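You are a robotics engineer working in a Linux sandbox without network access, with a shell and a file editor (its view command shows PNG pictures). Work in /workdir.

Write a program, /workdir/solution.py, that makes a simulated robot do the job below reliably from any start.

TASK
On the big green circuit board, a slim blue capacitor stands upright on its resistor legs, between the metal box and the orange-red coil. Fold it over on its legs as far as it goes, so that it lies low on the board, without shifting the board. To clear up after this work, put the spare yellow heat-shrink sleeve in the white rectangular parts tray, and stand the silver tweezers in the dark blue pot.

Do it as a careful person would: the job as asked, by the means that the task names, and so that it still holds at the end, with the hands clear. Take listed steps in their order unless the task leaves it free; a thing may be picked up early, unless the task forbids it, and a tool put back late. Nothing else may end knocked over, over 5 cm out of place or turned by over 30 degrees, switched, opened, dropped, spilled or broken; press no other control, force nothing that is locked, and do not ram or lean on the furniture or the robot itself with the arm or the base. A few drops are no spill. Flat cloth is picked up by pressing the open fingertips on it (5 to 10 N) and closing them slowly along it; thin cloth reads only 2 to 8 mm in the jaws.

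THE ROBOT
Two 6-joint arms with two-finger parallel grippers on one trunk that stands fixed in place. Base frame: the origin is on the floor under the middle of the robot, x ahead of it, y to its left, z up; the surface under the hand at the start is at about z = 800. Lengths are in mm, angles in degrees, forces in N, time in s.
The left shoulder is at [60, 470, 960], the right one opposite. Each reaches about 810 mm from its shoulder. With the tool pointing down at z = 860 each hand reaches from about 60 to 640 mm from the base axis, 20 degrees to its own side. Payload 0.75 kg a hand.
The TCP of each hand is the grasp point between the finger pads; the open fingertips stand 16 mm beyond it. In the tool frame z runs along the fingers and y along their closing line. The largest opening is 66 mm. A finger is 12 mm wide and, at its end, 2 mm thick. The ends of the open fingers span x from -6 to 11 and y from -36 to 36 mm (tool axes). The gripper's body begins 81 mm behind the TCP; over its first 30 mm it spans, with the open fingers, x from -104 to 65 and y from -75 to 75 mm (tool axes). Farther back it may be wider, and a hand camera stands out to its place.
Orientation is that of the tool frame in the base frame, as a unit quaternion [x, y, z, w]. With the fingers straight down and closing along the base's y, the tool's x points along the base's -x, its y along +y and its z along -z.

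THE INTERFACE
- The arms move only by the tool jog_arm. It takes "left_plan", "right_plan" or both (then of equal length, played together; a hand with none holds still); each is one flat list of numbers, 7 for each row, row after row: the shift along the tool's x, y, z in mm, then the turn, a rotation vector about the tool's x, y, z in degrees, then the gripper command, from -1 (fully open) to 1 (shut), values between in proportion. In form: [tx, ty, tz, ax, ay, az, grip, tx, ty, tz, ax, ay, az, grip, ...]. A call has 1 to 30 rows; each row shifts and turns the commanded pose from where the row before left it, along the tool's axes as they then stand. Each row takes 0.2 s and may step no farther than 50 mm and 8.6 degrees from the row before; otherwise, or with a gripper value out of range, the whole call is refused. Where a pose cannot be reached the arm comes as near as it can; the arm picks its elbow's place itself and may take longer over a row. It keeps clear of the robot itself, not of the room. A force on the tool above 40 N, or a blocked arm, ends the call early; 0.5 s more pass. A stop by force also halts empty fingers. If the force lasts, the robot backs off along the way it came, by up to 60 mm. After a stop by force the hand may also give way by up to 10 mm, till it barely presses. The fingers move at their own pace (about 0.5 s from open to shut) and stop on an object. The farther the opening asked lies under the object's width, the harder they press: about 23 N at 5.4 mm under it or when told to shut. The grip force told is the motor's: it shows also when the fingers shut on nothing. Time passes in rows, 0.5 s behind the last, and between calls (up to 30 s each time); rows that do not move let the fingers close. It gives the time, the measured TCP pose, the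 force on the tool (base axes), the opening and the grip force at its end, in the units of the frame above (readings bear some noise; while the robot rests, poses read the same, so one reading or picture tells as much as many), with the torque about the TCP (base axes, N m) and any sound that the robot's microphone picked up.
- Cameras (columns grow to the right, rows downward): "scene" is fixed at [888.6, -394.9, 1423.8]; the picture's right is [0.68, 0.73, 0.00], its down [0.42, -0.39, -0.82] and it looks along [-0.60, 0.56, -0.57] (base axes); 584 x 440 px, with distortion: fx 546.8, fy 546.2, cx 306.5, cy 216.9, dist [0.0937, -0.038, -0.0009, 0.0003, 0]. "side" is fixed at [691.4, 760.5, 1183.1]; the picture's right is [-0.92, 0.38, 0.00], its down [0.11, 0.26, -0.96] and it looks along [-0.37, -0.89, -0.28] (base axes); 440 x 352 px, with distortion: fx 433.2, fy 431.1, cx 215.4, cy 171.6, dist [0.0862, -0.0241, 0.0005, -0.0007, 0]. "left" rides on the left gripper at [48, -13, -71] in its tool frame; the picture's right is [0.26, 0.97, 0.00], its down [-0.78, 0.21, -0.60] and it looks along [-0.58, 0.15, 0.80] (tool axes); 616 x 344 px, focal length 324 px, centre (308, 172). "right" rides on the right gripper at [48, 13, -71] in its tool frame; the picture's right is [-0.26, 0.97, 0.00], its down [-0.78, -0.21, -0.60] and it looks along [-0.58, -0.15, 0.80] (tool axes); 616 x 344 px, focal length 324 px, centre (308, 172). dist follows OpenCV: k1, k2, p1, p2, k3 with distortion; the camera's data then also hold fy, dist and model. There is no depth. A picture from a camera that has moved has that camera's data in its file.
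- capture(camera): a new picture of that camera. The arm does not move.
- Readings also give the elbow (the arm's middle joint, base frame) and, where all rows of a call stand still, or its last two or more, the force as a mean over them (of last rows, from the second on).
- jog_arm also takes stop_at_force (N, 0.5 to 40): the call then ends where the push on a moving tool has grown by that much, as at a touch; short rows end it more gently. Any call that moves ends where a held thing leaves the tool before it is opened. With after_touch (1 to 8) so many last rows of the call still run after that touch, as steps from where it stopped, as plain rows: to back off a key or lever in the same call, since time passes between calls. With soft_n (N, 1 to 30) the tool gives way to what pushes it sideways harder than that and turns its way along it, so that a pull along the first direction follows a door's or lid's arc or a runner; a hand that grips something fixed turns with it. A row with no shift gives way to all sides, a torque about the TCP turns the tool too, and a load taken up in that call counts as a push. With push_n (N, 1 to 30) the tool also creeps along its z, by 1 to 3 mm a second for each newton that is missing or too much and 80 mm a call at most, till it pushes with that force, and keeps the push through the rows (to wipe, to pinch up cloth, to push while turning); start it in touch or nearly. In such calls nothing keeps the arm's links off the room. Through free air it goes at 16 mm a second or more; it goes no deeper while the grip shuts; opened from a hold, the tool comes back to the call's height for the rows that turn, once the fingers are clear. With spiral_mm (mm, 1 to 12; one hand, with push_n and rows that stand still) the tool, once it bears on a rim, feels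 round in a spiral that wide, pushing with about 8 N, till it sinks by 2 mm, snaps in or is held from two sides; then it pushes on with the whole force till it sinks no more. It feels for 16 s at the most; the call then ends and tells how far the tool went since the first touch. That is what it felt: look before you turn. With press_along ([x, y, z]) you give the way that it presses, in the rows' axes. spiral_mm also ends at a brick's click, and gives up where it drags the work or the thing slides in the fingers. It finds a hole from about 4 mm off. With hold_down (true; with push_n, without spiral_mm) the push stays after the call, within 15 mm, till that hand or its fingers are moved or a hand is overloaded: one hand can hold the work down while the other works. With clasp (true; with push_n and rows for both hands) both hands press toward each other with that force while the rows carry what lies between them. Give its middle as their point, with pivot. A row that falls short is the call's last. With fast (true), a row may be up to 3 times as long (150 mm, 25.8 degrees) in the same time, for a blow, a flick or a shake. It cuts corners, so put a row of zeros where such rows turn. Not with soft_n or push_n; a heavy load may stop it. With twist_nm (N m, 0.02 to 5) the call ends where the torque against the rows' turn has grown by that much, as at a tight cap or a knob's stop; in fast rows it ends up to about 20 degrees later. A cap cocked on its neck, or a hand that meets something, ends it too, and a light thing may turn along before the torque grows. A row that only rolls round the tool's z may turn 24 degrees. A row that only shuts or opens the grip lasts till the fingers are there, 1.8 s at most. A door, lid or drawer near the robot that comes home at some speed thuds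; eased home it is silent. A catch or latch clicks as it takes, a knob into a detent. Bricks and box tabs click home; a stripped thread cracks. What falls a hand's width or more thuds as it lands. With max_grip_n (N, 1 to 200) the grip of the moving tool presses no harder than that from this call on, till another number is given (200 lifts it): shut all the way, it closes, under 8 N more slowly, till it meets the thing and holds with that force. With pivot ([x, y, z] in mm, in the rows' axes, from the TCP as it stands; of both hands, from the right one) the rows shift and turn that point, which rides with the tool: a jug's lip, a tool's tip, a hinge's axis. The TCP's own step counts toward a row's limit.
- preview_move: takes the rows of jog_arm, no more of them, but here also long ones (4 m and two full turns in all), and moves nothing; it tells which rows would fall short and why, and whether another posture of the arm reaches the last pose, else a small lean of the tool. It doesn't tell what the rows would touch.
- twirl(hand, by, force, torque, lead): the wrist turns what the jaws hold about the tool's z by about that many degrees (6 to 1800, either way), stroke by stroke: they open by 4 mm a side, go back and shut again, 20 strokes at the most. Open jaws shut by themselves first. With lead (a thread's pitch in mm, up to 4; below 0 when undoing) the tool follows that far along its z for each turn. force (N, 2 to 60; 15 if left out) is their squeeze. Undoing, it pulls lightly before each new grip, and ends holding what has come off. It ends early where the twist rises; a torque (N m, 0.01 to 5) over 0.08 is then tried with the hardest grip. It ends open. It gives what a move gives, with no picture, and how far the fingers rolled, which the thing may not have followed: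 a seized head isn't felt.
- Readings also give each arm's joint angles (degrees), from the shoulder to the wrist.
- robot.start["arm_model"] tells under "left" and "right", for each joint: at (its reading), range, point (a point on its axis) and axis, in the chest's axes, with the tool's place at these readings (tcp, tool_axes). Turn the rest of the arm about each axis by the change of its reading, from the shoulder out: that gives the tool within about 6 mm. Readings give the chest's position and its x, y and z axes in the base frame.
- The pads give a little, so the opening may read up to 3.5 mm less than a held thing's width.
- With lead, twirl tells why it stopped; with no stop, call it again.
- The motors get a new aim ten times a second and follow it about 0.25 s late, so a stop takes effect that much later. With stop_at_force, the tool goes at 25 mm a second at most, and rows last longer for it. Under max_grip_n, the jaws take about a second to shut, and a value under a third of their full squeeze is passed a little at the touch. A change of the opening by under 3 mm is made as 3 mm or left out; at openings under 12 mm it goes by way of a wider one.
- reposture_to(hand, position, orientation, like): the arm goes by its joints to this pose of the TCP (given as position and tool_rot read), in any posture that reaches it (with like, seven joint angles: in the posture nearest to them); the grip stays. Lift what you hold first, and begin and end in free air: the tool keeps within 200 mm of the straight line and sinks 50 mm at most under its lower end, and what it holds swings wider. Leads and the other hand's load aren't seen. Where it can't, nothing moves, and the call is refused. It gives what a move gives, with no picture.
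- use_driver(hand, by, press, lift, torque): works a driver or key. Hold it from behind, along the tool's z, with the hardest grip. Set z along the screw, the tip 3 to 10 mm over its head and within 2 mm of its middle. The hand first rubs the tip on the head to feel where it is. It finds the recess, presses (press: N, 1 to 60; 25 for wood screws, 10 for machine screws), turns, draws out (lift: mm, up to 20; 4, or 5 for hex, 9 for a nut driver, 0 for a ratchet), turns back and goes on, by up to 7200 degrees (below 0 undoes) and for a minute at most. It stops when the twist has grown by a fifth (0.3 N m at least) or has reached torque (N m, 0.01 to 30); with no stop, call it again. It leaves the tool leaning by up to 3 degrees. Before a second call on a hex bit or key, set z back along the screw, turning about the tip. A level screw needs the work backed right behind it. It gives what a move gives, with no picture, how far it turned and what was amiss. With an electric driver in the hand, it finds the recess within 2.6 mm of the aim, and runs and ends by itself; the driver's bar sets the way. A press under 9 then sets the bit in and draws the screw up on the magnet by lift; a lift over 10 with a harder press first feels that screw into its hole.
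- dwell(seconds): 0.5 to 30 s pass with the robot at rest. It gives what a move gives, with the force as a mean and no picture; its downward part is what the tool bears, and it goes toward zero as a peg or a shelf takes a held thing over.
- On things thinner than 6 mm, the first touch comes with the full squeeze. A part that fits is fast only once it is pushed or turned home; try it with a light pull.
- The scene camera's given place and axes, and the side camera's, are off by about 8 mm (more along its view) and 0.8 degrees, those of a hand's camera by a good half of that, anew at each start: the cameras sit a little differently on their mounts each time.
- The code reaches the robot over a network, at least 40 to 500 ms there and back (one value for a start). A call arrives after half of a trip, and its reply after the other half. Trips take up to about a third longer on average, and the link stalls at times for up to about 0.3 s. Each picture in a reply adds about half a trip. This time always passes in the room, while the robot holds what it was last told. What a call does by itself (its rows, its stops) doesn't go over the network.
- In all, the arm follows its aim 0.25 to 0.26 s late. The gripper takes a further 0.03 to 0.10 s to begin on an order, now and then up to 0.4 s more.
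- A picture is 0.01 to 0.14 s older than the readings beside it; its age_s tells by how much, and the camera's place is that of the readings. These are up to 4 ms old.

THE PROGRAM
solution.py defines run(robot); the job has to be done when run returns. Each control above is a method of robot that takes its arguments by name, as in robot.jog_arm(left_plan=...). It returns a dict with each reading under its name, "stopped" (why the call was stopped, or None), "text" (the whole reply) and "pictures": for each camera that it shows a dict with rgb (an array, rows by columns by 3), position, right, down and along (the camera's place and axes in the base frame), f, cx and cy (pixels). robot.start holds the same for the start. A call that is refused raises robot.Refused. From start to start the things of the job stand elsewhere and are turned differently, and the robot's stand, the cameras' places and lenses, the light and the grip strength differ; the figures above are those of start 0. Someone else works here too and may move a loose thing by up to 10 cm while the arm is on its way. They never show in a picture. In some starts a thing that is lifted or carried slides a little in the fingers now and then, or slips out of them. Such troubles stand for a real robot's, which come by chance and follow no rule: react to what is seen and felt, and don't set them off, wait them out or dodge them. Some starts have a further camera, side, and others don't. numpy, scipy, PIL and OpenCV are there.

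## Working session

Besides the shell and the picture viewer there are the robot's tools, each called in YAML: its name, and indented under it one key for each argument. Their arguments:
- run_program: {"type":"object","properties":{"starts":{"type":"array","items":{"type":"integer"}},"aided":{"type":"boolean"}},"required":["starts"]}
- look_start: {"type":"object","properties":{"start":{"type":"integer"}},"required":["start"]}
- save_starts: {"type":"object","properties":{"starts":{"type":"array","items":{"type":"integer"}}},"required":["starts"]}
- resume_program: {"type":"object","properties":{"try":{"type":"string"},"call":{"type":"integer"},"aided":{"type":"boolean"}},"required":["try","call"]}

Start 0 reads:
time: 0.0
left_position: [333.6, 253.4, 1115.7]
left_tool_rot: [0.0, 1.0, 0.004, -0.004]
left_contact_force: [0.1, -0.4, -0.5]
left_moment: [0.03, -0.02, 0.01]
left_opening: 66.1
left_grasp_force: 0.1
left_joint angles: [38.4, -0.7, 0.0, 80.2, 0.0, 101.1, 38.4]
left_elbow: [103.9, 435.0, 1260.9]
right_position: [285.5, -48.7, 1065.8]
right_tool_rot: [-0.001, 1.0, -0.005, -0.003]
right_contact_force: [0.3, 1.2, 1.6]
right_moment: [-0.02, 0.04, 0.02]
right_opening: 66.1
right_grasp_force: 0.0
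right_joint angles: [61.8, 26.4, 0.0, 51.4, 0.1, 102.8, 61.8]
right_elbow: [148.0, -305.0, 1202.0]
chest position: [-0.1, 0.2, 960.0]
chest axes: [[1.0, 0.0, 0.0], [0.0, 1.0, 0.0], [0.0, 0.0, 1.0]]
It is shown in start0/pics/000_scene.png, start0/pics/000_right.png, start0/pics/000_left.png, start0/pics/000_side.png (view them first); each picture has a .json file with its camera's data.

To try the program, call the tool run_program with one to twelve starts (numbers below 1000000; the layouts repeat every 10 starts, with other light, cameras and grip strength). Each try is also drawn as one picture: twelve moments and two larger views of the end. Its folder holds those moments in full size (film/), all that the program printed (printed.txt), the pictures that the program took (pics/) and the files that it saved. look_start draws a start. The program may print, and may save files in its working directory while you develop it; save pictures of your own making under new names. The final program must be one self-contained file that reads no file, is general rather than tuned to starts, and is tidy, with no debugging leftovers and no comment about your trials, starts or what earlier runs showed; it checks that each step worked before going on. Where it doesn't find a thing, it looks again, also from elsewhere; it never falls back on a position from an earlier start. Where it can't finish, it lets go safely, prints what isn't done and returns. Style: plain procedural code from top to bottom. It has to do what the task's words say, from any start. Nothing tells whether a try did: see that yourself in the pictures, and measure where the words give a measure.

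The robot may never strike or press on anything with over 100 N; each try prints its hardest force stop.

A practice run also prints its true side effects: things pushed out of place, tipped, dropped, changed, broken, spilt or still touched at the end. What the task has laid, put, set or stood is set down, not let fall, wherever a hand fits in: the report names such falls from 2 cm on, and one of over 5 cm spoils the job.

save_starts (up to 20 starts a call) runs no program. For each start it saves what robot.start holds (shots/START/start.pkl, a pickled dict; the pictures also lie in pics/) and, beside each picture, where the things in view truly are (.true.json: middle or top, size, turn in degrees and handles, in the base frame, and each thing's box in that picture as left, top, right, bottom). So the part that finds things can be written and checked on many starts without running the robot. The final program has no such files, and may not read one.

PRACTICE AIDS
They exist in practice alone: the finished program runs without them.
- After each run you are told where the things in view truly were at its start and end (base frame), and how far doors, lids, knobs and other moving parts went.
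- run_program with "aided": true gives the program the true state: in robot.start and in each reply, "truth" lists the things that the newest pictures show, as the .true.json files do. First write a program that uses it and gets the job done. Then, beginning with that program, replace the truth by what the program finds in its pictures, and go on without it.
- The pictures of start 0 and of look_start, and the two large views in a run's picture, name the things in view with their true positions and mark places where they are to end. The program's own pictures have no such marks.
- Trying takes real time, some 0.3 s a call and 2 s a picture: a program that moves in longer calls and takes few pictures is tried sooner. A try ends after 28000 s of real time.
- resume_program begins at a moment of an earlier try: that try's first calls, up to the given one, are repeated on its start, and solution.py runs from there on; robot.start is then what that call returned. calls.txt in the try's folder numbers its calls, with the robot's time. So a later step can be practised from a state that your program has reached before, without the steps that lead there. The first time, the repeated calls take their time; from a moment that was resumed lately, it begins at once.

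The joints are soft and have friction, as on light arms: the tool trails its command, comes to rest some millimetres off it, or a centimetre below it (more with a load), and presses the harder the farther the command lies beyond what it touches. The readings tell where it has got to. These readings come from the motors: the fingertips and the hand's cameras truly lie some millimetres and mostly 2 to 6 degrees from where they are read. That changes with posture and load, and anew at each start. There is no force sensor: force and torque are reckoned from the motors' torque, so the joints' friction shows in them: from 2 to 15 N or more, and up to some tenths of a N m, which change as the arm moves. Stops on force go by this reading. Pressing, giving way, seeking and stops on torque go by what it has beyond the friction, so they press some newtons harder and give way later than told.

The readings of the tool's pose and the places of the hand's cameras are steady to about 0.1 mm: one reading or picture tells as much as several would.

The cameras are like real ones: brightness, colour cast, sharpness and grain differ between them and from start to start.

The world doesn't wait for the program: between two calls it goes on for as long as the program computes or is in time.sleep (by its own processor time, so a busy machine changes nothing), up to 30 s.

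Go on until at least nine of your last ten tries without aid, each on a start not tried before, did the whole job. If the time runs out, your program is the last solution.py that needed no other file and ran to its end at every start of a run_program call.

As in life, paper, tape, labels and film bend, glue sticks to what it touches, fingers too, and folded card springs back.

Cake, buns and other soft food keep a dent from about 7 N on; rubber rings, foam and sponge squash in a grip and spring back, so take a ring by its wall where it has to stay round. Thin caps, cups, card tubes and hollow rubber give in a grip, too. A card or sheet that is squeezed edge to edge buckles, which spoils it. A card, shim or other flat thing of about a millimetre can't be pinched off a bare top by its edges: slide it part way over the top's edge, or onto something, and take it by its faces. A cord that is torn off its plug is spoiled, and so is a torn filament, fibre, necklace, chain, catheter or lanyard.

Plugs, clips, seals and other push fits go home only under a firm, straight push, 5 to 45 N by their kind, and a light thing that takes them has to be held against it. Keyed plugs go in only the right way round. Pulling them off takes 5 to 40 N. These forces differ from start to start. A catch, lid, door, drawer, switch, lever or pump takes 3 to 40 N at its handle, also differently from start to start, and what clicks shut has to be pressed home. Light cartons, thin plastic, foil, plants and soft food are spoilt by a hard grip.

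```bash
cd /workdir; ls -laR . | head -50; cat start0/pics/*.json; nproc; python3 -c "import cv2, scipy, numpy; print(cv2.__version__, scipy.__version__, numpy.__version__)"
```

```text
.:
total 16
drwxr-xr-x  4 agent agent 4096 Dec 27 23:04 .
drwxr-xr-x 22 root  root  4096 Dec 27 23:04 ..
drwxr-xr-x  2 agent agent 4096 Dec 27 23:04 pics
drwxr-xr-x  3 agent agent 4096 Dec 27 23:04 start0

./pics:
total 8
drwxr-xr-x 2 agent agent 4096 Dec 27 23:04 .
drwxr-xr-x 4 agent agent 4096 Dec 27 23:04 ..

./start0:
total 12
drwxr-xr-x 3 agent agent 4096 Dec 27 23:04 .
drwxr-xr-x 4 agent agent 4096 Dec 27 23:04 ..
drwxr-xr-x 2 agent agent 4096 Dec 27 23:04 pics

./start0/pics:
total 1304
drwxr-xr-x 2 agent agent   4096 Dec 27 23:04 .
drwxr-xr-x 3 agent agent   4096 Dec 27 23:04 ..
-rw-r--r-- 1 agent agent    196 Jan  1  1970 000_left.json
-rw-r--r-- 1 agent agent 344184 Jan  1  1970 000_left.png
-rw-r--r-- 1 agent agent    196 Jan  1  1970 000_right.json
-rw-r--r-- 1 agent agent 352122 Jan  1  1970 000_right.png
-rw-r--r-- 1 agent agent    274 Jan  1  1970 000_scene.json
-rw-r--r-- 1 agent agent 360373 Jan  1  1970 000_scene.png
-rw-r--r-- 1 agent agent    275 Jan  1  1970 000_side.json
-rw-r--r-- 1 agent agent 248221 Jan  1  1970 000_side.png
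{"position": [286.9, 240.2, 1186.5], "right": [-0.2564, 0.9665, 0.0102], "down": [0.7805, 0.2008, 0.5921], "along": [0.5702, 0.1597, -0.8058], "f": 323.5, "cx": 308.0, "cy": 172.0, "age_s": 0.124}{"position": [238.3, -34.0, 1136.8], "right": [0.2551, 0.9669, -0.0097], "down": [0.7795, -0.1998, 0.5937], "along": [0.572, -0.159, -0.8047], "f": 323.5, "cx": 308.0, "cy": 172.0, "age_s": 0.131}{"position": [888.6, -394.9, 1423.8], "right": [0.6809, 0.7324, 0.0], "down": [0.4207, -0.3912, -0.8185], "along": [-0.5994, 0.5573, -0.5745], "f": 546.8, "cx": 306.5, "cy": 216.9, "fy": 546.2, "dist": [0.0937, -0.038, -0.0009, 0.0003, 0], "model": "radial", "age_s": 0.129}{"position": [691.4, 760.5, 1183.1], "right": [-0.9235, 0.3836, 0.0], "down": [0.1062, 0.2557, -0.9609], "along": [-0.3686, -0.8874, -0.2769], "f": 433.2, "cx": 215.4, "cy": 171.6, "fy": 431.1, "dist": [0.0862, -0.0241, 0.0005, -0.0007, 0], "model": "radial", "age_s": 0.142}2
4.12.0 1.16.1 2.3.5
```

View /workdir/start0/pics/000_scene.png

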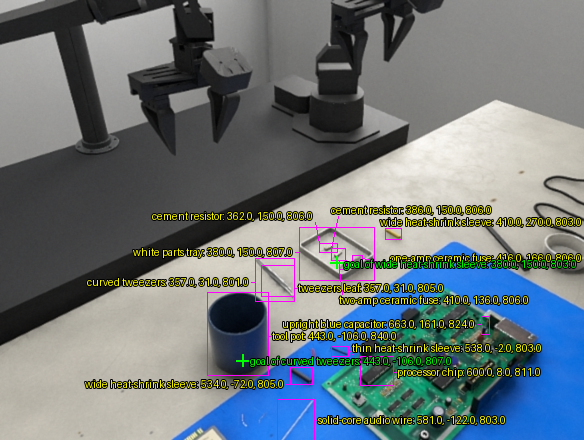

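View /workdir/start0/pics/000_right.png

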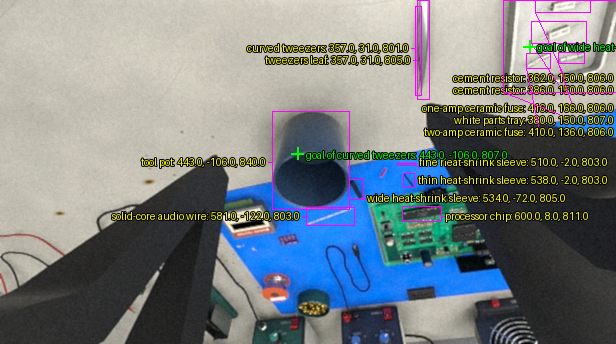

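View /workdir/start0/pics/000_left.png

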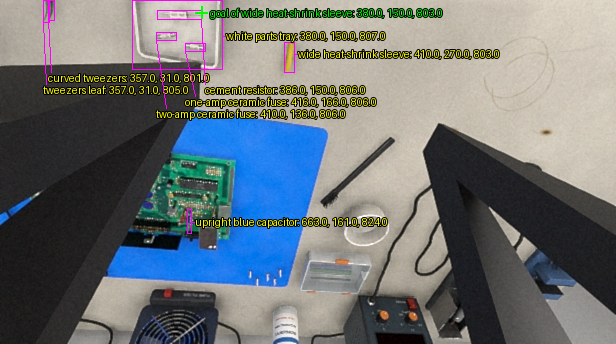

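View /workdir/start0/pics/000_side.png

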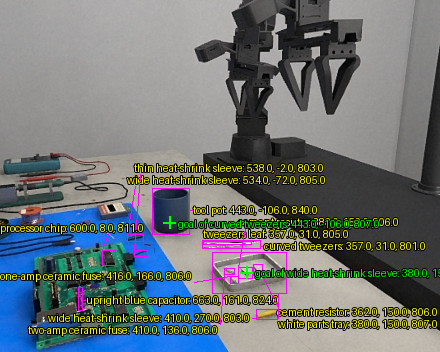

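save_starts:
  starts: [0,1,2,3,4,5,6,7,8,9,10,11,12,13,14,15,16,17,18,19]

```text
shots/0: start.pkl, pics/000_scene.true.json, pics/000_right.true.json, pics/000_left.true.json, pics/000_side.true.json
shots/1: start.pkl, pics/000_scene.true.json, pics/000_right.true.json, pics/000_left.true.json, pics/000_side.true.json
shots/2: start.pkl, pics/000_scene.true.json, pics/000_right.true.json, pics/000_left.true.json, pics/000_side.true.json
shots/3: start.pkl, pics/000_scene.true.json, pics/000_right.true.json, pics/000_left.true.json, pics/000_side.true.json
shots/4: start.pkl, pics/000_scene.true.json, pics/000_right.true.json, pics/000_left.true.json, pics/000_side.true.json
shots/5: start.pkl, pics/000_scene.true.json, pics/000_right.true.json, pics/000_left.true.json, pics/000_side.true.json
shots/6: start.pkl, pics/000_scene.true.json, pics/000_right.true.json, pics/000_left.true.json, pics/000_side.true.json
shots/7: start.pkl, pics/000_scene.true.json, pics/000_right.true.json, pics/000_left.true.json, pics/000_side.true.json
shots/8: start.pkl, pics/000_scene.true.json, pics/000_right.true.json, pics/000_left.true.json, pics/000_side.true.json
shots/9: start.pkl, pics/000_scene.true.json, pics/000_right.true.json, pics/000_left.true.json, pics/000_side.true.json
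shots/10: start.pkl, pics/000_scene.true.json, pics/000_right.true.json, pics/000_left.true.json, pics/000_side.true.json
shots/11: start.pkl, pics/000_scene.true.json, pics/000_right.true.json, pics/000_left.true.json, pics/000_side.true.json
shots/12: start.pkl, pics/000_scene.true.json, pics/000_right.true.json, pics/000_left.true.json, pics/000_side.true.json
shots/13: start.pkl, pics/000_scene.true.json, pics/000_right.true.json, pics/000_left.true.json, pics/000_side.true.json
shots/14: start.pkl, pics/000_scene.true.json, pics/000_right.true.json, pics/000_left.true.json, pics/000_side.true.json
shots/15: start.pkl, pics/000_scene.true.json, pics/000_right.true.json, pics/000_left.true.json, pics/000_side.true.json
shots/16: start.pkl, pics/000_scene.true.json, pics/000_right.true.json, pics/000_left.true.json, pics/000_side.true.json
shots/17: start.pkl, pics/000_scene.true.json, pics/000_right.true.json, pics/000_left.true.json, pics/000_side.true.json
shots/18: start.pkl, pics/000_scene.true.json, pics/000_right.true.json, pics/000_left.true.json, pics/000_side.true.json
shots/19: start.pkl, pics/000_scene.true.json, pics/000_right.true.json, pics/000_left.true.json, pics/000_side.true.json
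```

```bash
cd /workdir; ls -R shots/0; cat shots/0/pics/000_scene.true.json; echo; python3 -c "
import pickle,pprint
d=pickle.load(open('shots/0/start.pkl','rb'))
for k,v in d.items():
    if k=='pictures':
        for c,p in v.items(): print(c,{a:(b.shape if a=='rgb' else b) for a,b in p.items()})
    else: print(k,':',end=' '); pprint.pprint(v,width=200)
"
```

```text
shots/0:
pics
start.pkl

shots/0/pics:
000_left.json
000_left.png
000_left.true.json
000_right.json
000_right.png
000_right.true.json
000_scene.json
000_scene.png
000_scene.true.json
000_side.json
000_side.png
000_side.true.json
{"time_s": 0.0, "things": [{"name": "upright blue capacitor", "centre": [663.0, 161.0, 824.0], "handles": [[663.0, 162.0, 828.0]], "moves": "turns", "axis": [0.0, 1.0, 0.0], "pivot": [663.0, 157.0, 806.0], "now": -0.0, "shut_open": [0.0, 68.0], "box": [481, 316, 489, 334]}, {"name": "wide heat-shrink sleeve", "centre": [410.0, 270.0, 803.0], "size": [7.0, 7.0, 32.0], "yaw": -90.0, "tilt": 90, "foot_top_z": [800.0, 807.0], "box": [385, 228, 401, 239]}, {"name": "white parts tray", "top": [380.0, 150.0, 803.0], "size": [76.0, 102.0], "yaw": -90.0}, {"name": "curved tweezers", "centre": [357.0, 31.0, 801.0], "size": [121.0, 10.0, 2.0], "yaw": 173.0, "tilt": 0, "foot_top_z": [800.0, 802.0], "box": [255, 258, 294, 301]}, {"name": "tool pot", "centre": [443.0, -106.0, 840.0], "size": [80.0, 80.0, 80.0], "yaw": 17.0, "tilt": 0, "foot_top_z": [800.0, 880.0], "box": [207, 292, 268, 375]}, {"name": "tweezers leaf", "centre": [357.0, 31.0, 805.0], "moves": "turns", "axis": [-0.11, -0.99, 0.0], "pivot": [318.0, 36.0, 802.0], "now": 5.0, "shut_open": [5.0, 0.0], "box": [261, 265, 294, 296]}, {"name": "cement resistor", "centre": [362.0, 150.0, 806.0], "size": [45.0, 6.0, 6.0], "yaw": -96.0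, "tilt": 0, "foot_top_z": [803.0, 809.0], "box": [319, 243, 337, 252]}, {"name": "cement resistor", "centre": [386.0, 150.0, 806.0], "size": [45.0, 6.0, 6.0], "yaw": -82.0, "tilt": 0, "foot_top_z": [803.0, 809.0], "box": [331, 248, 345, 260]}, {"name": "one-amp ceramic fuse", "centre": [416.0, 166.0, 806.0], "size": [20.0, 5.0, 5.0], "yaw": -90.0, "tilt": 0, "foot_top_z": [803.0, 808.0], "box": [352, 255, 362, 262]}, {"name": "white parts tray", "centre": [380.0, 150.0, 807.0], "size": [84.0, 110.0, 14.0], "yaw": -90.0, "tilt": 0, "foot_top_z": [800.0, 814.0], "box": [299, 227, 374, 280]}, {"name": "two-amp ceramic fuse", "centre": [410.0, 136.0, 806.0], "size": [20.0, 5.0, 5.0], "yaw": -70.0, "tilt": 0, "foot_top_z": [803.0, 808.0], "box": [339, 260, 346, 269]}, {"name": "fine heat-shrink sleeve", "centre": [510.0, -2.0, 803.0], "size": [2.0, 2.0, 22.0], "yaw": -15.0, "tilt": 90, "foot_top_z": [802.0, 804.0]}, {"name": "wide heat-shrink sleeve", "centre": [534.0, -72.0, 805.0], "size": [7.0, 7.0, 32.0], "yaw": -80.0, "tilt": 90, "foot_top_z": [802.0, 809.0], "box": [290, 367, 312, 384]}, {"name": "thin heat-shrink sleeve", "centre": [538.0, -2.0, 803.0], "size": [3.0, 3.0, 26.0], "yaw": -70.0, "tilt": 90, "foot_top_z": [802.0, 805.0], "box": [331, 346, 348, 356]}, {"name": "solid-core audio wire", "centre": [581.0, -122.0, 803.0], "size": [79.0, 20.0, 2.0], "yaw": -90.0, "tilt": 0, "foot_top_z": [802.0, 803.0], "box": [277, 399, 314, 447]}, {"name": "processor chip", "centre": [600.0, 8.0, 811.0], "size": [52.0, 15.0, 3.0], "yaw": -90.0, "tilt": 0, "foot_top_z": [810.0, 813.0], "box": [360, 356, 393, 385]}]}
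stopped : None
text : ('time: 0.0\n'
 'left_position: [333.6, 253.4, 1115.7]\n'
 'left_tool_rot: [0.0, 1.0, 0.004, -0.004]\n'
 'left_contact_force: [0.1, -0.4, -0.5]\n'
 'left_moment: [0.03, -0.02, 0.01]\n'
 'left_opening: 66.1\n'
 'left_grasp_force: 0.1\n'
 'left_joint angles: [38.4, -0.7, 0.0, 80.2, 0.0, 101.1, 38.4]\n'
 'left_elbow: [103.9, 435.0, 1260.9]\n'
 'right_position: [285.5, -48.7, 1065.8]\n'
 'right_tool_rot: [-0.001, 1.0, -0.005, -0.003]\n'
 'right_contact_force: [0.3, 1.2, 1.6]\n'
 'right_moment: [-0.02, 0.04, 0.02]\n'
 'right_opening: 66.1\n'
 'right_grasp_force: 0.0\n'
 'right_joint angles: [61.8, 26.4, 0.0, 51.4, 0.1, 102.8, 61.8]\n'
 'right_elbow: [148.0, -305.0, 1202.0]\n'
 'chest position: [-0.1, 0.2, 960.0]\n'
 'chest axes: [[1.0, 0.0, 0.0], [0.0, 1.0, 0.0], [0.0, 0.0, 1.0]]')
time : 0.0
left_position : [333.6, 253.4, 1115.7]
left_tool_rot : [0.0, 1.0, 0.004, -0.004]
left_contact_force : [0.1, -0.4, -0.5]
left_moment : [0.03, -0.02, 0.01]
left_opening : 66.1
left_grasp_force : 0.1
left_joint angles : [38.4, -0.7, 0.0, 80.2, 0.0, 101.1, 38.4]
left_elbow : [103.9, 435.0, 1260.9]
right_position : [285.5, -48.7, 1065.8]
right_tool_rot : [-0.001, 1.0, -0.005, -0.003]
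right_contact_force : [0.3, 1.2, 1.6]
right_moment : [-0.02, 0.04, 0.02]
right_opening : 66.1
right_grasp_force : 0.0
right_joint angles : [61.8, 26.4, 0.0, 51.4, 0.1, 102.8, 61.8]
right_elbow : [148.0, -305.0, 1202.0]
chest position : [-0.1, 0.2, 960.0]
chest axes : [[1.0, 0.0, 0.0], [0.0, 1.0, 0.0], [0.0, 0.0, 1.0]]
scene {'position': array([ 888.6, -394.9, 1423.8]), 'right': array([0.6809, 0.7324, 0.    ]), 'down': array([ 0.4207, -0.3912, -0.8185]), 'along': array([-0.5994,  0.5573, -0.5745]), 'f': 546.8, 'cx': 306.5, 'cy': 216.9, 'fy': 546.2, 'dist': array([ 0.0937, -0.038 , -0.0009,  0.0003,  0.    ]), 'model': 'radial', 'age_s': 0.129, 'rgb': (440, 584, 3)}
right {'position': array([ 238.3,  -34. , 1136.8]), 'right': array([ 0.2551,  0.9669, -0.0097]), 'down': array([ 0.7795, -0.1998,  0.5937]), 'along': array([ 0.572 , -0.159 , -0.8047]), 'f': 323.5, 'cx': 308.0, 'cy': 172.0, 'age_s': 0.131, 'rgb': (344, 616, 3)}
left {'position': array([ 286.9,  240.2, 1186.5]), 'right': array([-0.2564,  0.9665,  0.0102]), 'down': array([0.7805, 0.2008, 0.5921]), 'along': array([ 0.5702,  0.1597, -0.8058]), 'f': 323.5, 'cx': 308.0, 'cy': 172.0, 'age_s': 0.124, 'rgb': (344, 616, 3)}
side {'position': array([ 691.4,  760.5, 1183.1]), 'right': array([-0.9235,  0.3836,  0.    ]), 'down': array([ 0.1062,  0.2557, -0.9609]), 'along': array([-0.3686, -0.8874, -0.2769]), 'f': 433.2, 'cx': 215.4, 'cy': 171.6, 'fy': 431.1, 'dist': array([ 0.0862, -0.0241,  0.0005, -0.0007,  0.    ]), 'model': 'radial', 'age_s': 0.142, 'rgb': (352, 440, 3)}
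arm_model : {'left': {'at': [38.4, -0.66, 0.0, 80.19, -0.02, 101.13, 38.39],
          'axis': [[0.0, 0.0, -1.0], [0.6211, 0.7837, 0.0], [0.0, 0.0, 0.0], [0.6211, 0.7837, 0.0], [-0.7706, 0.6108, -0.1819], [0.6211, 0.7837, 0.0003], [0.0087, -0.0073, 0.9999]],
          'point': [[60.0, 470.0, -48.0], [60.0, 470.0, 0.0], [60.0, 470.0, 0.0], [103.9, 435.2, 300.7], [258.1, 313.0, 337.0], [335.1, 251.9, 355.2], [334.2, 252.7, 250.5]],
          'range': [[-175.0, 175.0], [-104.0, 70.0], [0.0, 0.0], [2.0, 178.0], [-175.0, 175.0], [-105.0, 126.0], [-175.0, 175.0]],
          'slides': [False, False, False, False, False, False, False],
          'tcp': [333.5, 253.4, 155.5],
          'tool_axes': [[-1.0, -0.0007, 0.0079], [-0.0006, 1.0, 0.0073], [-0.008, 0.0073, -0.9999]]},
 'right': {'at': [61.85, 26.43, 0.0, 51.38, 0.06, 102.84, 61.75],
           'axis': [[0.0, 0.0, 1.0], [-0.8817, 0.4718, 0.0], [0.0, 0.0, 0.0], [-0.8817, 0.4718, 0.0], [0.4612, 0.8618, 0.2111], [-0.8818, 0.4716, 0.001], [-0.0063, -0.0097, -0.9999]],
           'point': [[60.0, -470.0, -48.1], [60.0, -470.0, 0.0], [60.0, -470.0, 0.0], [148.2, -305.2, 242.1], [240.4, -132.9, 284.4], [286.5, -46.7, 305.5], [285.9, -47.7, 200.7]],
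           'range': [[-175.0, 175.0], [-104.0, 70.0], [0.0, 0.0], [2.0, 178.0], [-175.0, 175.0], [-105.0, 126.0], [-175.0, 175.0]],
           'slides': [False, False, False, False, False, False, False],
           'tcp': [285.3, -48.6, 105.7],
           'tool_axes': [[-1.0, -0.001, 0.0055], [-0.0011, 1.0, -0.0096], [-0.0055, -0.0097, -0.9999]]}}
```

```bash
cd /workdir; cat > summ.py <<'E'
import pickle,json,glob
for s in range(20):
    d=pickle.load(open(f'shots/{s}/start.pkl','rb'))
    th={}
    for f in glob.glob(f'shots/{s}/pics/*.true.json'):
        for t in json.load(open(f))['things']:
            key=(t['name'],tuple(t.get('centre',t.get('top'))))
            th[key]=t
    print('=== ',s,list(d['pictures']),d['left_position'],d['right_position'],d['chest position'],d['pictures']['scene']['position'],d['pictures']['scene']['rgb'].shape,d['pictures']['left']['rgb'].shape,d['pictures']['left']['f'])
    if s<11:
      for k,t in sorted(th.items()):
        if any(w in k[0] for w in ['capac','wide','tray','tweez','pot']):
            print('   ',{a:b for a,b in t.items() if a!='box'})
E
python3 summ.py
```

```text
===  0 ['scene', 'right', 'left', 'side'] [333.6, 253.4, 1115.7] [285.5, -48.7, 1065.8] [-0.1, 0.2, 960.0] [ 888.6 -394.9 1423.8] (440, 584, 3) (344, 616, 3) 323.5
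    {'name': 'curved tweezers', 'centre': [357.0, 31.0, 801.0], 'size': [121.0, 10.0, 2.0], 'yaw': 173.0, 'tilt': 0, 'foot_top_z': [800.0, 802.0]}
    {'name': 'tool pot', 'centre': [443.0, -106.0, 840.0], 'size': [80.0, 80.0, 80.0], 'yaw': 17.0, 'tilt': 0, 'foot_top_z': [800.0, 880.0]}
    {'name': 'tweezers leaf', 'centre': [357.0, 31.0, 805.0], 'moves': 'turns', 'axis': [-0.11, -0.99, 0.0], 'pivot': [318.0, 36.0, 802.0], 'now': 5.0, 'shut_open': [5.0, 0.0]}
    {'name': 'upright blue capacitor', 'centre': [663.0, 161.0, 824.0], 'handles': [[663.0, 162.0, 828.0]], 'moves': 'turns', 'axis': [0.0, 1.0, 0.0], 'pivot': [663.0, 157.0, 806.0], 'now': -0.0, 'shut_open': [0.0, 68.0]}
    {'name': 'white parts tray', 'top': [380.0, 150.0, 803.0], 'size': [76.0, 102.0], 'yaw': -90.0}
    {'name': 'white parts tray', 'centre': [380.0, 150.0, 807.0], 'size': [84.0, 110.0, 14.0], 'yaw': -90.0, 'tilt': 0, 'foot_top_z': [800.0, 814.0]}
    {'name': 'wide heat-shrink sleeve', 'centre': [410.0, 270.0, 803.0], 'size': [7.0, 7.0, 32.0], 'yaw': -90.0, 'tilt': 90, 'foot_top_z': [800.0, 807.0]}
    {'name': 'wide heat-shrink sleeve', 'centre': [534.0, -72.0, 805.0], 'size': [7.0, 7.0, 32.0], 'yaw': -80.0, 'tilt': 90, 'foot_top_z': [802.0, 809.0]}
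===  1 ['scene', 'right', 'left', 'side'] [398.8, 287.3, 1066.3] [289.6, -19.8, 1064.2] [0.1, -0.1, 959.8] [ 689.6 -337.4 1661.2] (440, 584, 3) (344, 616, 3) 323.5
    {'name': 'curved tweezers', 'centre': [336.0, 26.0, 801.0], 'size': [121.0, 10.0, 2.0], 'yaw': -164.0, 'tilt': 0, 'foot_top_z': [800.0, 802.0]}
    {'name': 'tool pot', 'centre': [374.0, -86.0, 840.0], 'size': [80.0, 80.0, 80.0], 'yaw': -68.0, 'tilt': 0, 'foot_top_z': [800.0, 880.0]}
    {'name': 'tweezers leaf', 'centre': [335.0, 26.0, 805.0], 'moves': 'turns', 'axis': [0.27, -0.96, 0.0], 'pivot': [297.0, 15.0, 802.0], 'now': 5.0, 'shut_open': [5.0, 0.0]}
    {'name': 'upright blue capacitor', 'centre': [663.0, 161.0, 824.0], 'handles': [[663.0, 162.0, 828.0]], 'moves': 'turns', 'axis': [0.0, 1.0, 0.0], 'pivot': [663.0, 157.0, 806.0], 'now': -0.0, 'shut_open': [0.0, 68.0]}
    {'name': 'white parts tray', 'top': [380.0, 150.0, 803.0], 'size': [76.0, 102.0], 'yaw': -90.0}
    {'name': 'white parts tray', 'centre': [380.0, 150.0, 807.0], 'size': [84.0, 110.0, 14.0], 'yaw': -90.0, 'tilt': 0, 'foot_top_z': [800.0, 814.0]}
    {'name': 'wide heat-shrink sleeve', 'centre': [410.0, 270.0, 803.0], 'size': [7.0, 7.0, 32.0], 'yaw': -90.0, 'tilt': 90, 'foot_top_z': [800.0, 807.0]}
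    {'name': 'wide heat-shrink sleeve', 'centre': [534.0, -72.0, 805.0], 'size': [7.0, 7.0, 32.0], 'yaw': -80.0, 'tilt': 90, 'foot_top_z': [802.0, 809.0]}
===  2 ['scene', 'right', 'left', 'side'] [358.2, 216.4, 1066.3] [279.0, -79.7, 1065.4] [-0.0, -0.1, 960.0] [ 774.7 -442.6 1607.1] (440, 584, 3) (344, 616, 3) 323.5
    {'name': 'curved tweezers', 'centre': [403.0, -45.0, 801.0], 'size': [121.0, 10.0, 2.0], 'yaw': 18.0, 'tilt': 0, 'foot_top_z': [800.0, 802.0]}
    {'name': 'tool pot', 'centre': [406.0, -245.0, 840.0], 'size': [80.0, 80.0, 80.0], 'yaw': -177.0, 'tilt': 0, 'foot_top_z': [800.0, 880.0]}
    {'name': 'tweezers leaf', 'centre': [404.0, -45.0, 805.0], 'moves': 'turns', 'axis': [-0.32, 0.95, 0.0], 'pivot': [441.0, -33.0, 802.0], 'now': 5.0, 'shut_open': [5.0, 0.0]}
    {'name': 'upright blue capacitor', 'centre': [663.0, 111.0, 824.0], 'handles': [[663.0, 112.0, 828.0]], 'moves': 'turns', 'axis': [0.0, 1.0, 0.0], 'pivot': [663.0, 107.0, 806.0], 'now': -0.0, 'shut_open': [0.0, 68.0]}
    {'name': 'white parts tray', 'top': [380.0, 100.0, 803.0], 'size': [76.0, 102.0], 'yaw': -90.0}
    {'name': 'white parts tray', 'centre': [380.0, 100.0, 807.0], 'size': [84.0, 110.0, 14.0], 'yaw': -90.0, 'tilt': 0, 'foot_top_z': [800.0, 814.0]}
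    {'name': 'wide heat-shrink sleeve', 'centre': [410.0, 220.0, 803.0], 'size': [7.0, 7.0, 32.0], 'yaw': -90.0, 'tilt': 90, 'foot_top_z': [800.0, 807.0]}
    {'name': 'wide heat-shrink sleeve', 'centre': [534.0, -122.0, 805.0], 'size': [7.0, 7.0, 32.0], 'yaw': -80.0, 'tilt': 90, 'foot_top_z': [802.0, 809.0]}
===  3 ['scene', 'right', 'left', 'side'] [355.6, 278.9, 1066.4] [282.9, -65.6, 1101.9] [0.2, 0.0, 960.0] [-152.7  437.1 1380.8] (440, 584, 3) (344, 616, 3) 323.5
    {'name': 'curved tweezers', 'centre': [302.0, 24.0, 801.0], 'size': [121.0, 10.0, 2.0], 'yaw': -131.0, 'tilt': 0, 'foot_top_z': [800.0, 802.0]}
    {'name': 'tool pot', 'centre': [424.0, 44.0, 840.0], 'size': [80.0, 80.0, 80.0], 'yaw': 168.0, 'tilt': 0, 'foot_top_z': [800.0, 880.0]}
    {'name': 'tweezers leaf', 'centre': [302.0, 24.0, 805.0], 'moves': 'turns', 'axis': [0.76, -0.65, 0.0], 'pivot': [276.0, -6.0, 802.0], 'now': 5.0, 'shut_open': [5.0, 0.0]}
    {'name': 'upright blue capacitor', 'centre': [663.0, 161.0, 824.0], 'handles': [[663.0, 162.0, 828.0]], 'moves': 'turns', 'axis': [0.0, 1.0, 0.0], 'pivot': [663.0, 157.0, 806.0], 'now': -0.0, 'shut_open': [0.0, 68.0]}
    {'name': 'white parts tray', 'top': [380.0, 150.0, 803.0], 'size': [76.0, 102.0], 'yaw': -90.0}
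    {'name': 'white parts tray', 'centre': [380.0, 150.0, 807.0], 'size': [84.0, 110.0, 14.0], 'yaw': -90.0, 'tilt': 0, 'foot_top_z': [800.0, 814.0]}
    {'name': 'wide heat-shrink sleeve', 'centre': [410.0, 270.0, 803.0], 'size': [7.0, 7.0, 32.0], 'yaw': -90.0, 'tilt': 90, 'foot_top_z': [800.0, 807.0]}
    {'name': 'wide heat-shrink sleeve', 'centre': [534.0, -72.0, 805.0], 'size': [7.0, 7.0, 32.0], 'yaw': -80.0, 'tilt': 90, 'foot_top_z': [802.0, 809.0]}
===  4 ['scene', 'right', 'left', 'side'] [273.5, 225.6, 1137.0] [289.3, -15.3, 1064.4] [0.0, -0.1, 960.0] [ 611.9 -401.2 1617.1] (440, 584, 3) (344, 616, 3) 323.5
    {'name': 'curved tweezers', 'centre': [363.0, 93.0, 801.0], 'size': [121.0, 10.0, 2.0], 'yaw': 153.0, 'tilt': 0, 'foot_top_z': [800.0, 802.0]}
    {'name': 'tool pot', 'centre': [357.0, -18.0, 840.0], 'size': [80.0, 80.0, 80.0], 'yaw': 47.0, 'tilt': 0, 'foot_top_z': [800.0, 880.0]}
    {'name': 'tweezers leaf', 'centre': [363.0, 93.0, 805.0], 'moves': 'turns', 'axis': [-0.46, -0.89, 0.0], 'pivot': [328.0, 112.0, 802.0], 'now': 5.0, 'shut_open': [5.0, 0.0]}
    {'name': 'upright blue capacitor', 'centre': [663.0, 211.0, 824.0], 'handles': [[663.0, 212.0, 828.0]], 'moves': 'turns', 'axis': [0.0, 1.0, 0.0], 'pivot': [663.0, 207.0, 806.0], 'now': -0.0, 'shut_open': [0.0, 68.0]}
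    {'name': 'white parts tray', 'top': [380.0, 200.0, 803.0], 'size': [76.0, 102.0], 'yaw': -90.0}
    {'name': 'white parts tray', 'centre': [380.0, 200.0, 807.0], 'size': [84.0, 110.0, 14.0], 'yaw': -90.0, 'tilt': 0, 'foot_top_z': [800.0, 814.0]}
    {'name': 'wide heat-shrink sleeve', 'centre': [410.0, 320.0, 803.0], 'size': [7.0, 7.0, 32.0], 'yaw': -90.0, 'tilt': 90, 'foot_top_z': [800.0, 807.0]}
    {'name': 'wide heat-shrink sleeve', 'centre': [534.0, -22.0, 805.0], 'size': [7.0, 7.0, 32.0], 'yaw': -80.0, 'tilt': 90, 'foot_top_z': [802.0, 809.0]}
===  5 ['scene', 'right', 'left', 'side'] [335.7, 250.3, 1088.2] [287.9, -34.7, 1064.7] [0.0, 0.1, 960.1] [ 802.5 -505.8 1482.3] (440, 584, 3) (344, 616, 3) 323.5
    {'name': 'curved tweezers', 'centre': [361.0, -8.0, 801.0], 'size': [121.0, 10.0, 2.0], 'yaw': 171.0, 'tilt': 0, 'foot_top_z': [800.0, 802.0]}
    {'name': 'tool pot', 'centre': [328.0, -119.0, 840.0], 'size': [80.0, 80.0, 80.0], 'yaw': -137.0, 'tilt': 0, 'foot_top_z': [800.0, 880.0]}
    {'name': 'tweezers leaf', 'centre': [362.0, -8.0, 805.0], 'moves': 'turns', 'axis': [-0.17, -0.99, 0.0], 'pivot': [323.0, -1.0, 802.0], 'now': 5.0, 'shut_open': [5.0, 0.0]}
    {'name': 'upright blue capacitor', 'centre': [663.0, 161.0, 824.0], 'handles': [[663.0, 162.0, 828.0]], 'moves': 'turns', 'axis': [0.0, 1.0, 0.0], 'pivot': [663.0, 157.0, 806.0], 'now': -0.0, 'shut_open': [0.0, 68.0]}
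    {'name': 'white parts tray', 'top': [380.0, 150.0, 803.0], 'size': [76.0, 102.0], 'yaw': -90.0}
    {'name': 'white parts tray', 'centre': [380.0, 150.0, 807.0], 'size': [84.0, 110.0, 14.0], 'yaw': -90.0, 'tilt': 0, 'foot_top_z': [800.0, 814.0]}
    {'name': 'wide heat-shrink sleeve', 'centre': [410.0, 270.0, 803.0], 'size': [7.0, 7.0, 32.0], 'yaw': -90.0, 'tilt': 90, 'foot_top_z': [800.0, 807.0]}
    {'name': 'wide heat-shrink sleeve', 'centre': [534.0, -72.0, 805.0], 'size': [7.0, 7.0, 32.0], 'yaw': -80.0, 'tilt': 90, 'foot_top_z': [802.0, 809.0]}
===  6 ['scene', 'right', 'left', 'side'] [354.1, 269.1, 1088.6] [282.9, -60.1, 1065.0] [-0.1, 0.1, 960.1] [ 876.5 -285.3 1639. ] (440, 584, 3) (344, 616, 3) 323.5
    {'name': 'curved tweezers', 'centre': [347.0, -11.0, 801.0], 'size': [121.0, 10.0, 2.0], 'yaw': -104.0, 'tilt': 0, 'foot_top_z': [800.0, 802.0]}
    {'name': 'tool pot', 'centre': [388.0, -204.0, 840.0], 'size': [80.0, 80.0, 80.0], 'yaw': 53.0, 'tilt': 0, 'foot_top_z': [800.0, 880.0]}
    {'name': 'tweezers leaf', 'centre': [347.0, -11.0, 805.0], 'moves': 'turns', 'axis': [0.97, -0.24, 0.0], 'pivot': [337.0, -49.0, 802.0], 'now': 5.0, 'shut_open': [5.0, 0.0]}
    {'name': 'upright blue capacitor', 'centre': [663.0, 161.0, 824.0], 'handles': [[663.0, 162.0, 828.0]], 'moves': 'turns', 'axis': [0.0, 1.0, 0.0], 'pivot': [663.0, 157.0, 806.0], 'now': -0.0, 'shut_open': [0.0, 68.0]}
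    {'name': 'white parts tray', 'top': [380.0, 150.0, 803.0], 'size': [76.0, 102.0], 'yaw': -90.0}
    {'name': 'white parts tray', 'centre': [380.0, 150.0, 807.0], 'size': [84.0, 110.0, 14.0], 'yaw': -90.0, 'tilt': 0, 'foot_top_z': [800.0, 814.0]}
    {'name': 'wide heat-shrink sleeve', 'centre': [410.0, 270.0, 803.0], 'size': [7.0, 7.0, 32.0], 'yaw': -90.0, 'tilt': 90, 'foot_top_z': [800.0, 807.0]}
    {'name': 'wide heat-shrink sleeve', 'centre': [534.0, -72.0, 805.0], 'size': [7.0, 7.0, 32.0], 'yaw': -80.0, 'tilt': 90, 'foot_top_z': [802.0, 809.0]}
===  7 ['scene', 'right', 'left', 'side'] [309.5, 172.3, 1066.3] [272.5, -99.2, 1113.7] [0.1, -0.1, 960.1] [ 876.1  163.2 1669. ] (440, 584, 3) (344, 616, 3) 323.5
    {'name': 'curved tweezers', 'centre': [299.0, 35.0, 801.0], 'size': [121.0, 10.0, 2.0], 'yaw': 91.0, 'tilt': 0, 'foot_top_z': [800.0, 802.0]}
    {'name': 'tool pot', 'centre': [348.0, -247.0, 840.0], 'size': [80.0, 80.0, 80.0], 'yaw': 53.0, 'tilt': 0, 'foot_top_z': [800.0, 880.0]}
    {'name': 'tweezers leaf', 'centre': [299.0, 35.0, 805.0], 'moves': 'turns', 'axis': [-1.0, -0.02, 0.0], 'pivot': [298.0, 75.0, 802.0], 'now': 5.0, 'shut_open': [5.0, 0.0]}
    {'name': 'upright blue capacitor', 'centre': [663.0, 111.0, 824.0], 'handles': [[663.0, 112.0, 828.0]], 'moves': 'turns', 'axis': [0.0, 1.0, 0.0], 'pivot': [663.0, 107.0, 806.0], 'now': -0.0, 'shut_open': [0.0, 68.0]}
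    {'name': 'white parts tray', 'top': [380.0, 100.0, 803.0], 'size': [76.0, 102.0], 'yaw': -90.0}
    {'name': 'white parts tray', 'centre': [380.0, 100.0, 807.0], 'size': [84.0, 110.0, 14.0], 'yaw': -90.0, 'tilt': 0, 'foot_top_z': [800.0, 814.0]}
    {'name': 'wide heat-shrink sleeve', 'centre': [410.0, 220.0, 803.0], 'size': [7.0, 7.0, 32.0], 'yaw': -90.0, 'tilt': 90, 'foot_top_z': [800.0, 807.0]}
    {'name': 'wide heat-shrink sleeve', 'centre': [534.0, -122.0, 805.0], 'size': [7.0, 7.0, 32.0], 'yaw': -80.0, 'tilt': 90, 'foot_top_z': [802.0, 809.0]}
===  8 ['scene', 'right', 'left', 'side'] [339.9, 244.4, 1067.0] [277.7, -84.2, 1095.5] [0.2, -0.0, 960.1] [ 906.8 -245.8 1583.5] (440, 584, 3) (344, 616, 3) 323.5
    {'name': 'curved tweezers', 'centre': [316.0, 3.0, 801.0], 'size': [121.0, 10.0, 2.0], 'yaw': -100.0, 'tilt': 0, 'foot_top_z': [800.0, 802.0]}
    {'name': 'tool pot', 'centre': [438.0, -191.0, 840.0], 'size': [80.0, 80.0, 80.0], 'yaw': -26.0, 'tilt': 0, 'foot_top_z': [800.0, 880.0]}
    {'name': 'tweezers leaf', 'centre': [316.0, 3.0, 805.0], 'moves': 'turns', 'axis': [0.98, -0.18, 0.0], 'pivot': [309.0, -35.0, 802.0], 'now': 5.0, 'shut_open': [5.0, 0.0]}
    {'name': 'upright blue capacitor', 'centre': [663.0, 161.0, 824.0], 'handles': [[663.0, 162.0, 828.0]], 'moves': 'turns', 'axis': [0.0, 1.0, 0.0], 'pivot': [663.0, 157.0, 806.0], 'now': -0.0, 'shut_open': [0.0, 68.0]}
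    {'name': 'white parts tray', 'top': [380.0, 150.0, 803.0], 'size': [76.0, 102.0], 'yaw': -90.0}
    {'name': 'white parts tray', 'centre': [380.0, 150.0, 807.0], 'size': [84.0, 110.0, 14.0], 'yaw': -90.0, 'tilt': 0, 'foot_top_z': [800.0, 814.0]}
    {'name': 'wide heat-shrink sleeve', 'centre': [410.0, 270.0, 803.0], 'size': [7.0, 7.0, 32.0], 'yaw': -90.0, 'tilt': 90, 'foot_top_z': [800.0, 807.0]}
    {'name': 'wide heat-shrink sleeve', 'centre': [534.0, -72.0, 805.0], 'size': [7.0, 7.0, 32.0], 'yaw': -80.0, 'tilt': 90, 'foot_top_z': [802.0, 809.0]}
===  9 ['scene', 'right', 'left', 'side'] [337.2, 247.7, 1087.2] [289.1, -21.7, 1064.0] [-0.2, -0.1, 960.1] [ 933.7 -126.9 1572.1] (440, 584, 3) (344, 616, 3) 323.5
    {'name': 'curved tweezers', 'centre': [471.0, 101.0, 801.0], 'size': [121.0, 10.0, 2.0], 'yaw': -95.0, 'tilt': 0, 'foot_top_z': [800.0, 802.0]}
    {'name': 'tool pot', 'centre': [434.0, -123.0, 840.0], 'size': [80.0, 80.0, 80.0], 'yaw': 92.0, 'tilt': 0, 'foot_top_z': [800.0, 880.0]}
    {'name': 'tweezers leaf', 'centre': [471.0, 101.0, 805.0], 'moves': 'turns', 'axis': [1.0, -0.09, 0.0], 'pivot': [467.0, 62.0, 802.0], 'now': 5.0, 'shut_open': [5.0, 0.0]}
    {'name': 'upright blue capacitor', 'centre': [663.0, 161.0, 824.0], 'handles': [[663.0, 162.0, 828.0]], 'moves': 'turns', 'axis': [0.0, 1.0, 0.0], 'pivot': [663.0, 157.0, 806.0], 'now': -0.0, 'shut_open': [0.0, 68.0]}
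    {'name': 'white parts tray', 'top': [380.0, 150.0, 803.0], 'size': [76.0, 102.0], 'yaw': -90.0}
    {'name': 'white parts tray', 'centre': [380.0, 150.0, 807.0], 'size': [84.0, 110.0, 14.0], 'yaw': -90.0, 'tilt': 0, 'foot_top_z': [800.0, 814.0]}
    {'name': 'wide heat-shrink sleeve', 'centre': [410.0, 270.0, 803.0], 'size': [7.0, 7.0, 32.0], 'yaw': -90.0, 'tilt': 90, 'foot_top_z': [800.0, 807.0]}
    {'name': 'wide heat-shrink sleeve', 'centre': [534.0, -72.0, 805.0], 'size': [7.0, 7.0, 32.0], 'yaw': -80.0, 'tilt': 90, 'foot_top_z': [802.0, 809.0]}
===  10 ['scene', 'right', 'left', 'side'] [337.7, 248.2, 1100.5] [280.5, -72.5, 1065.9] [0.1, -0.1, 960.1] [ 745.1 -490.6 1448.9] (440, 584, 3) (344, 616, 3) 323.5
    {'name': 'curved tweezers', 'centre': [357.0, 31.0, 801.0], 'size': [121.0, 10.0, 2.0], 'yaw': 173.0, 'tilt': 0, 'foot_top_z': [800.0, 802.0]}
    {'name': 'tool pot', 'centre': [443.0, -106.0, 840.0], 'size': [80.0, 80.0, 80.0], 'yaw': 17.0, 'tilt': 0, 'foot_top_z': [800.0, 880.0]}
    {'name': 'tweezers leaf', 'centre': [357.0, 31.0, 805.0], 'moves': 'turns', 'axis': [-0.11, -0.99, 0.0], 'pivot': [318.0, 36.0, 802.0], 'now': 5.0, 'shut_open': [5.0, 0.0]}
    {'name': 'upright blue capacitor', 'centre': [663.0, 161.0, 824.0], 'handles': [[663.0, 162.0, 828.0]], 'moves': 'turns', 'axis': [0.0, 1.0, 0.0], 'pivot': [663.0, 157.0, 806.0], 'now': -0.0, 'shut_open': [0.0, 68.0]}
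    {'name': 'white parts tray', 'top': [380.0, 150.0, 803.0], 'size': [76.0, 102.0], 'yaw': -90.0}
    {'name': 'white parts tray', 'centre': [380.0, 150.0, 807.0], 'size': [84.0, 110.0, 14.0], 'yaw': -90.0, 'tilt': 0, 'foot_top_z': [800.0, 814.0]}
    {'name': 'wide heat-shrink sleeve', 'centre': [410.0, 270.0, 803.0], 'size': [7.0, 7.0, 32.0], 'yaw': -90.0, 'tilt': 90, 'foot_top_z': [800.0, 807.0]}
    {'name': 'wide heat-shrink sleeve', 'centre': [534.0, -72.0, 805.0], 'size': [7.0, 7.0, 32.0], 'yaw': -80.0, 'tilt': 90, 'foot_top_z': [802.0, 809.0]}
===  11 ['scene', 'right', 'left', 'side'] [283.5, 212.4, 1146.8] [286.6, -43.8, 1064.8] [0.1, 0.1, 960.0] [ 892.5  107.4 1662.7] (440, 584, 3) (344, 616, 3) 323.5
===  12 ['scene', 'right', 'left', 'side'] [294.3, 197.5, 1095.4] [282.1, -68.3, 1065.4] [-0.1, 0.0, 960.0] [ 809.1  914.8 1555. ] (440, 584, 3) (344, 616, 3) 323.5
===  13 ['scene', 'right', 'left', 'side'] [298.6, 191.7, 1117.5] [289.7, -15.6, 1064.1] [0.1, 0.1, 960.1] [ 550.8 -327.2 1594.7] (440, 584, 3) (344, 616, 3) 323.5
===  14 ['scene', 'right', 'left', 'side'] [276.5, 221.8, 1159.9] [288.2, -29.4, 1064.8] [-0.0, -0.1, 960.0] [ 907.9  139.6 1656.2] (440, 584, 3) (344, 616, 3) 323.5
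===  15 ['scene', 'right', 'left', 'side'] [357.8, 216.9, 1066.4] [284.2, -57.9, 1065.2] [0.0, 0.1, 960.0] [ 823.7 -439.8 1532.8] (440, 584, 3) (344, 616, 3) 323.5
===  16 ['scene', 'right', 'left', 'side'] [296.6, 193.7, 1133.3] [286.2, -41.0, 1064.7] [0.0, 0.0, 959.9] [ 837.8 -329.4 1644.5] (440, 584, 3) (344, 616, 3) 323.5
===  17 ['scene', 'right', 'left', 'side'] [313.4, 165.0, 1097.7] [276.7, -86.2, 1066.0] [0.0, 0.1, 960.1] [ 855.8 -514.  1530.6] (440, 584, 3) (344, 616, 3) 323.5
===  18 ['scene', 'right', 'left', 'side'] [276.7, 221.5, 1146.6] [279.9, -77.9, 1096.9] [0.1, -0.1, 960.0] [ 859.7 -127.  1658.7] (440, 584, 3) (344, 616, 3) 323.5
===  19 ['scene', 'right', 'left', 'side'] [349.1, 230.6, 1087.7] [284.2, -58.0, 1092.5] [0.2, 0.0, 960.1] [ 836.1 -824.8 1606.2] (440, 584, 3) (344, 616, 3) 323.5
```

```bash
cd /workdir; mkdir -p v; cat > mont.py <<'E'
import pickle,sys,cv2,numpy as np
def mont(ims,cols,out,scale=1):
    h=max(i.shape[0] for i in ims);w=max(i.shape[1] for i in ims)
    rows=(len(ims)+cols-1)//cols
    M=np.zeros((rows*h,cols*w,3),np.uint8)
    for k,i in enumerate(ims):
        M[k//cols*h:k//cols*h+i.shape[0],k%cols*w:k%cols*w+i.shape[1]]=i
    if scale!=1: M=cv2.resize(M,None,fx=scale,fy=scale,interpolation=cv2.INTER_CUBIC)
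    cv2.imwrite(out,M[:,:,::-1])
if __name__=='__main__':
    D=[pickle.load(open(f'shots/{s}/start.pkl','rb')) for s in range(20)]
    for c in ['scene','left','right']:
        mont([d['pictures'][c]['rgb'] for d in D[:10]],3,f'v/{c}.png')
E
python3 mont.py
```

```text
(no output)
```

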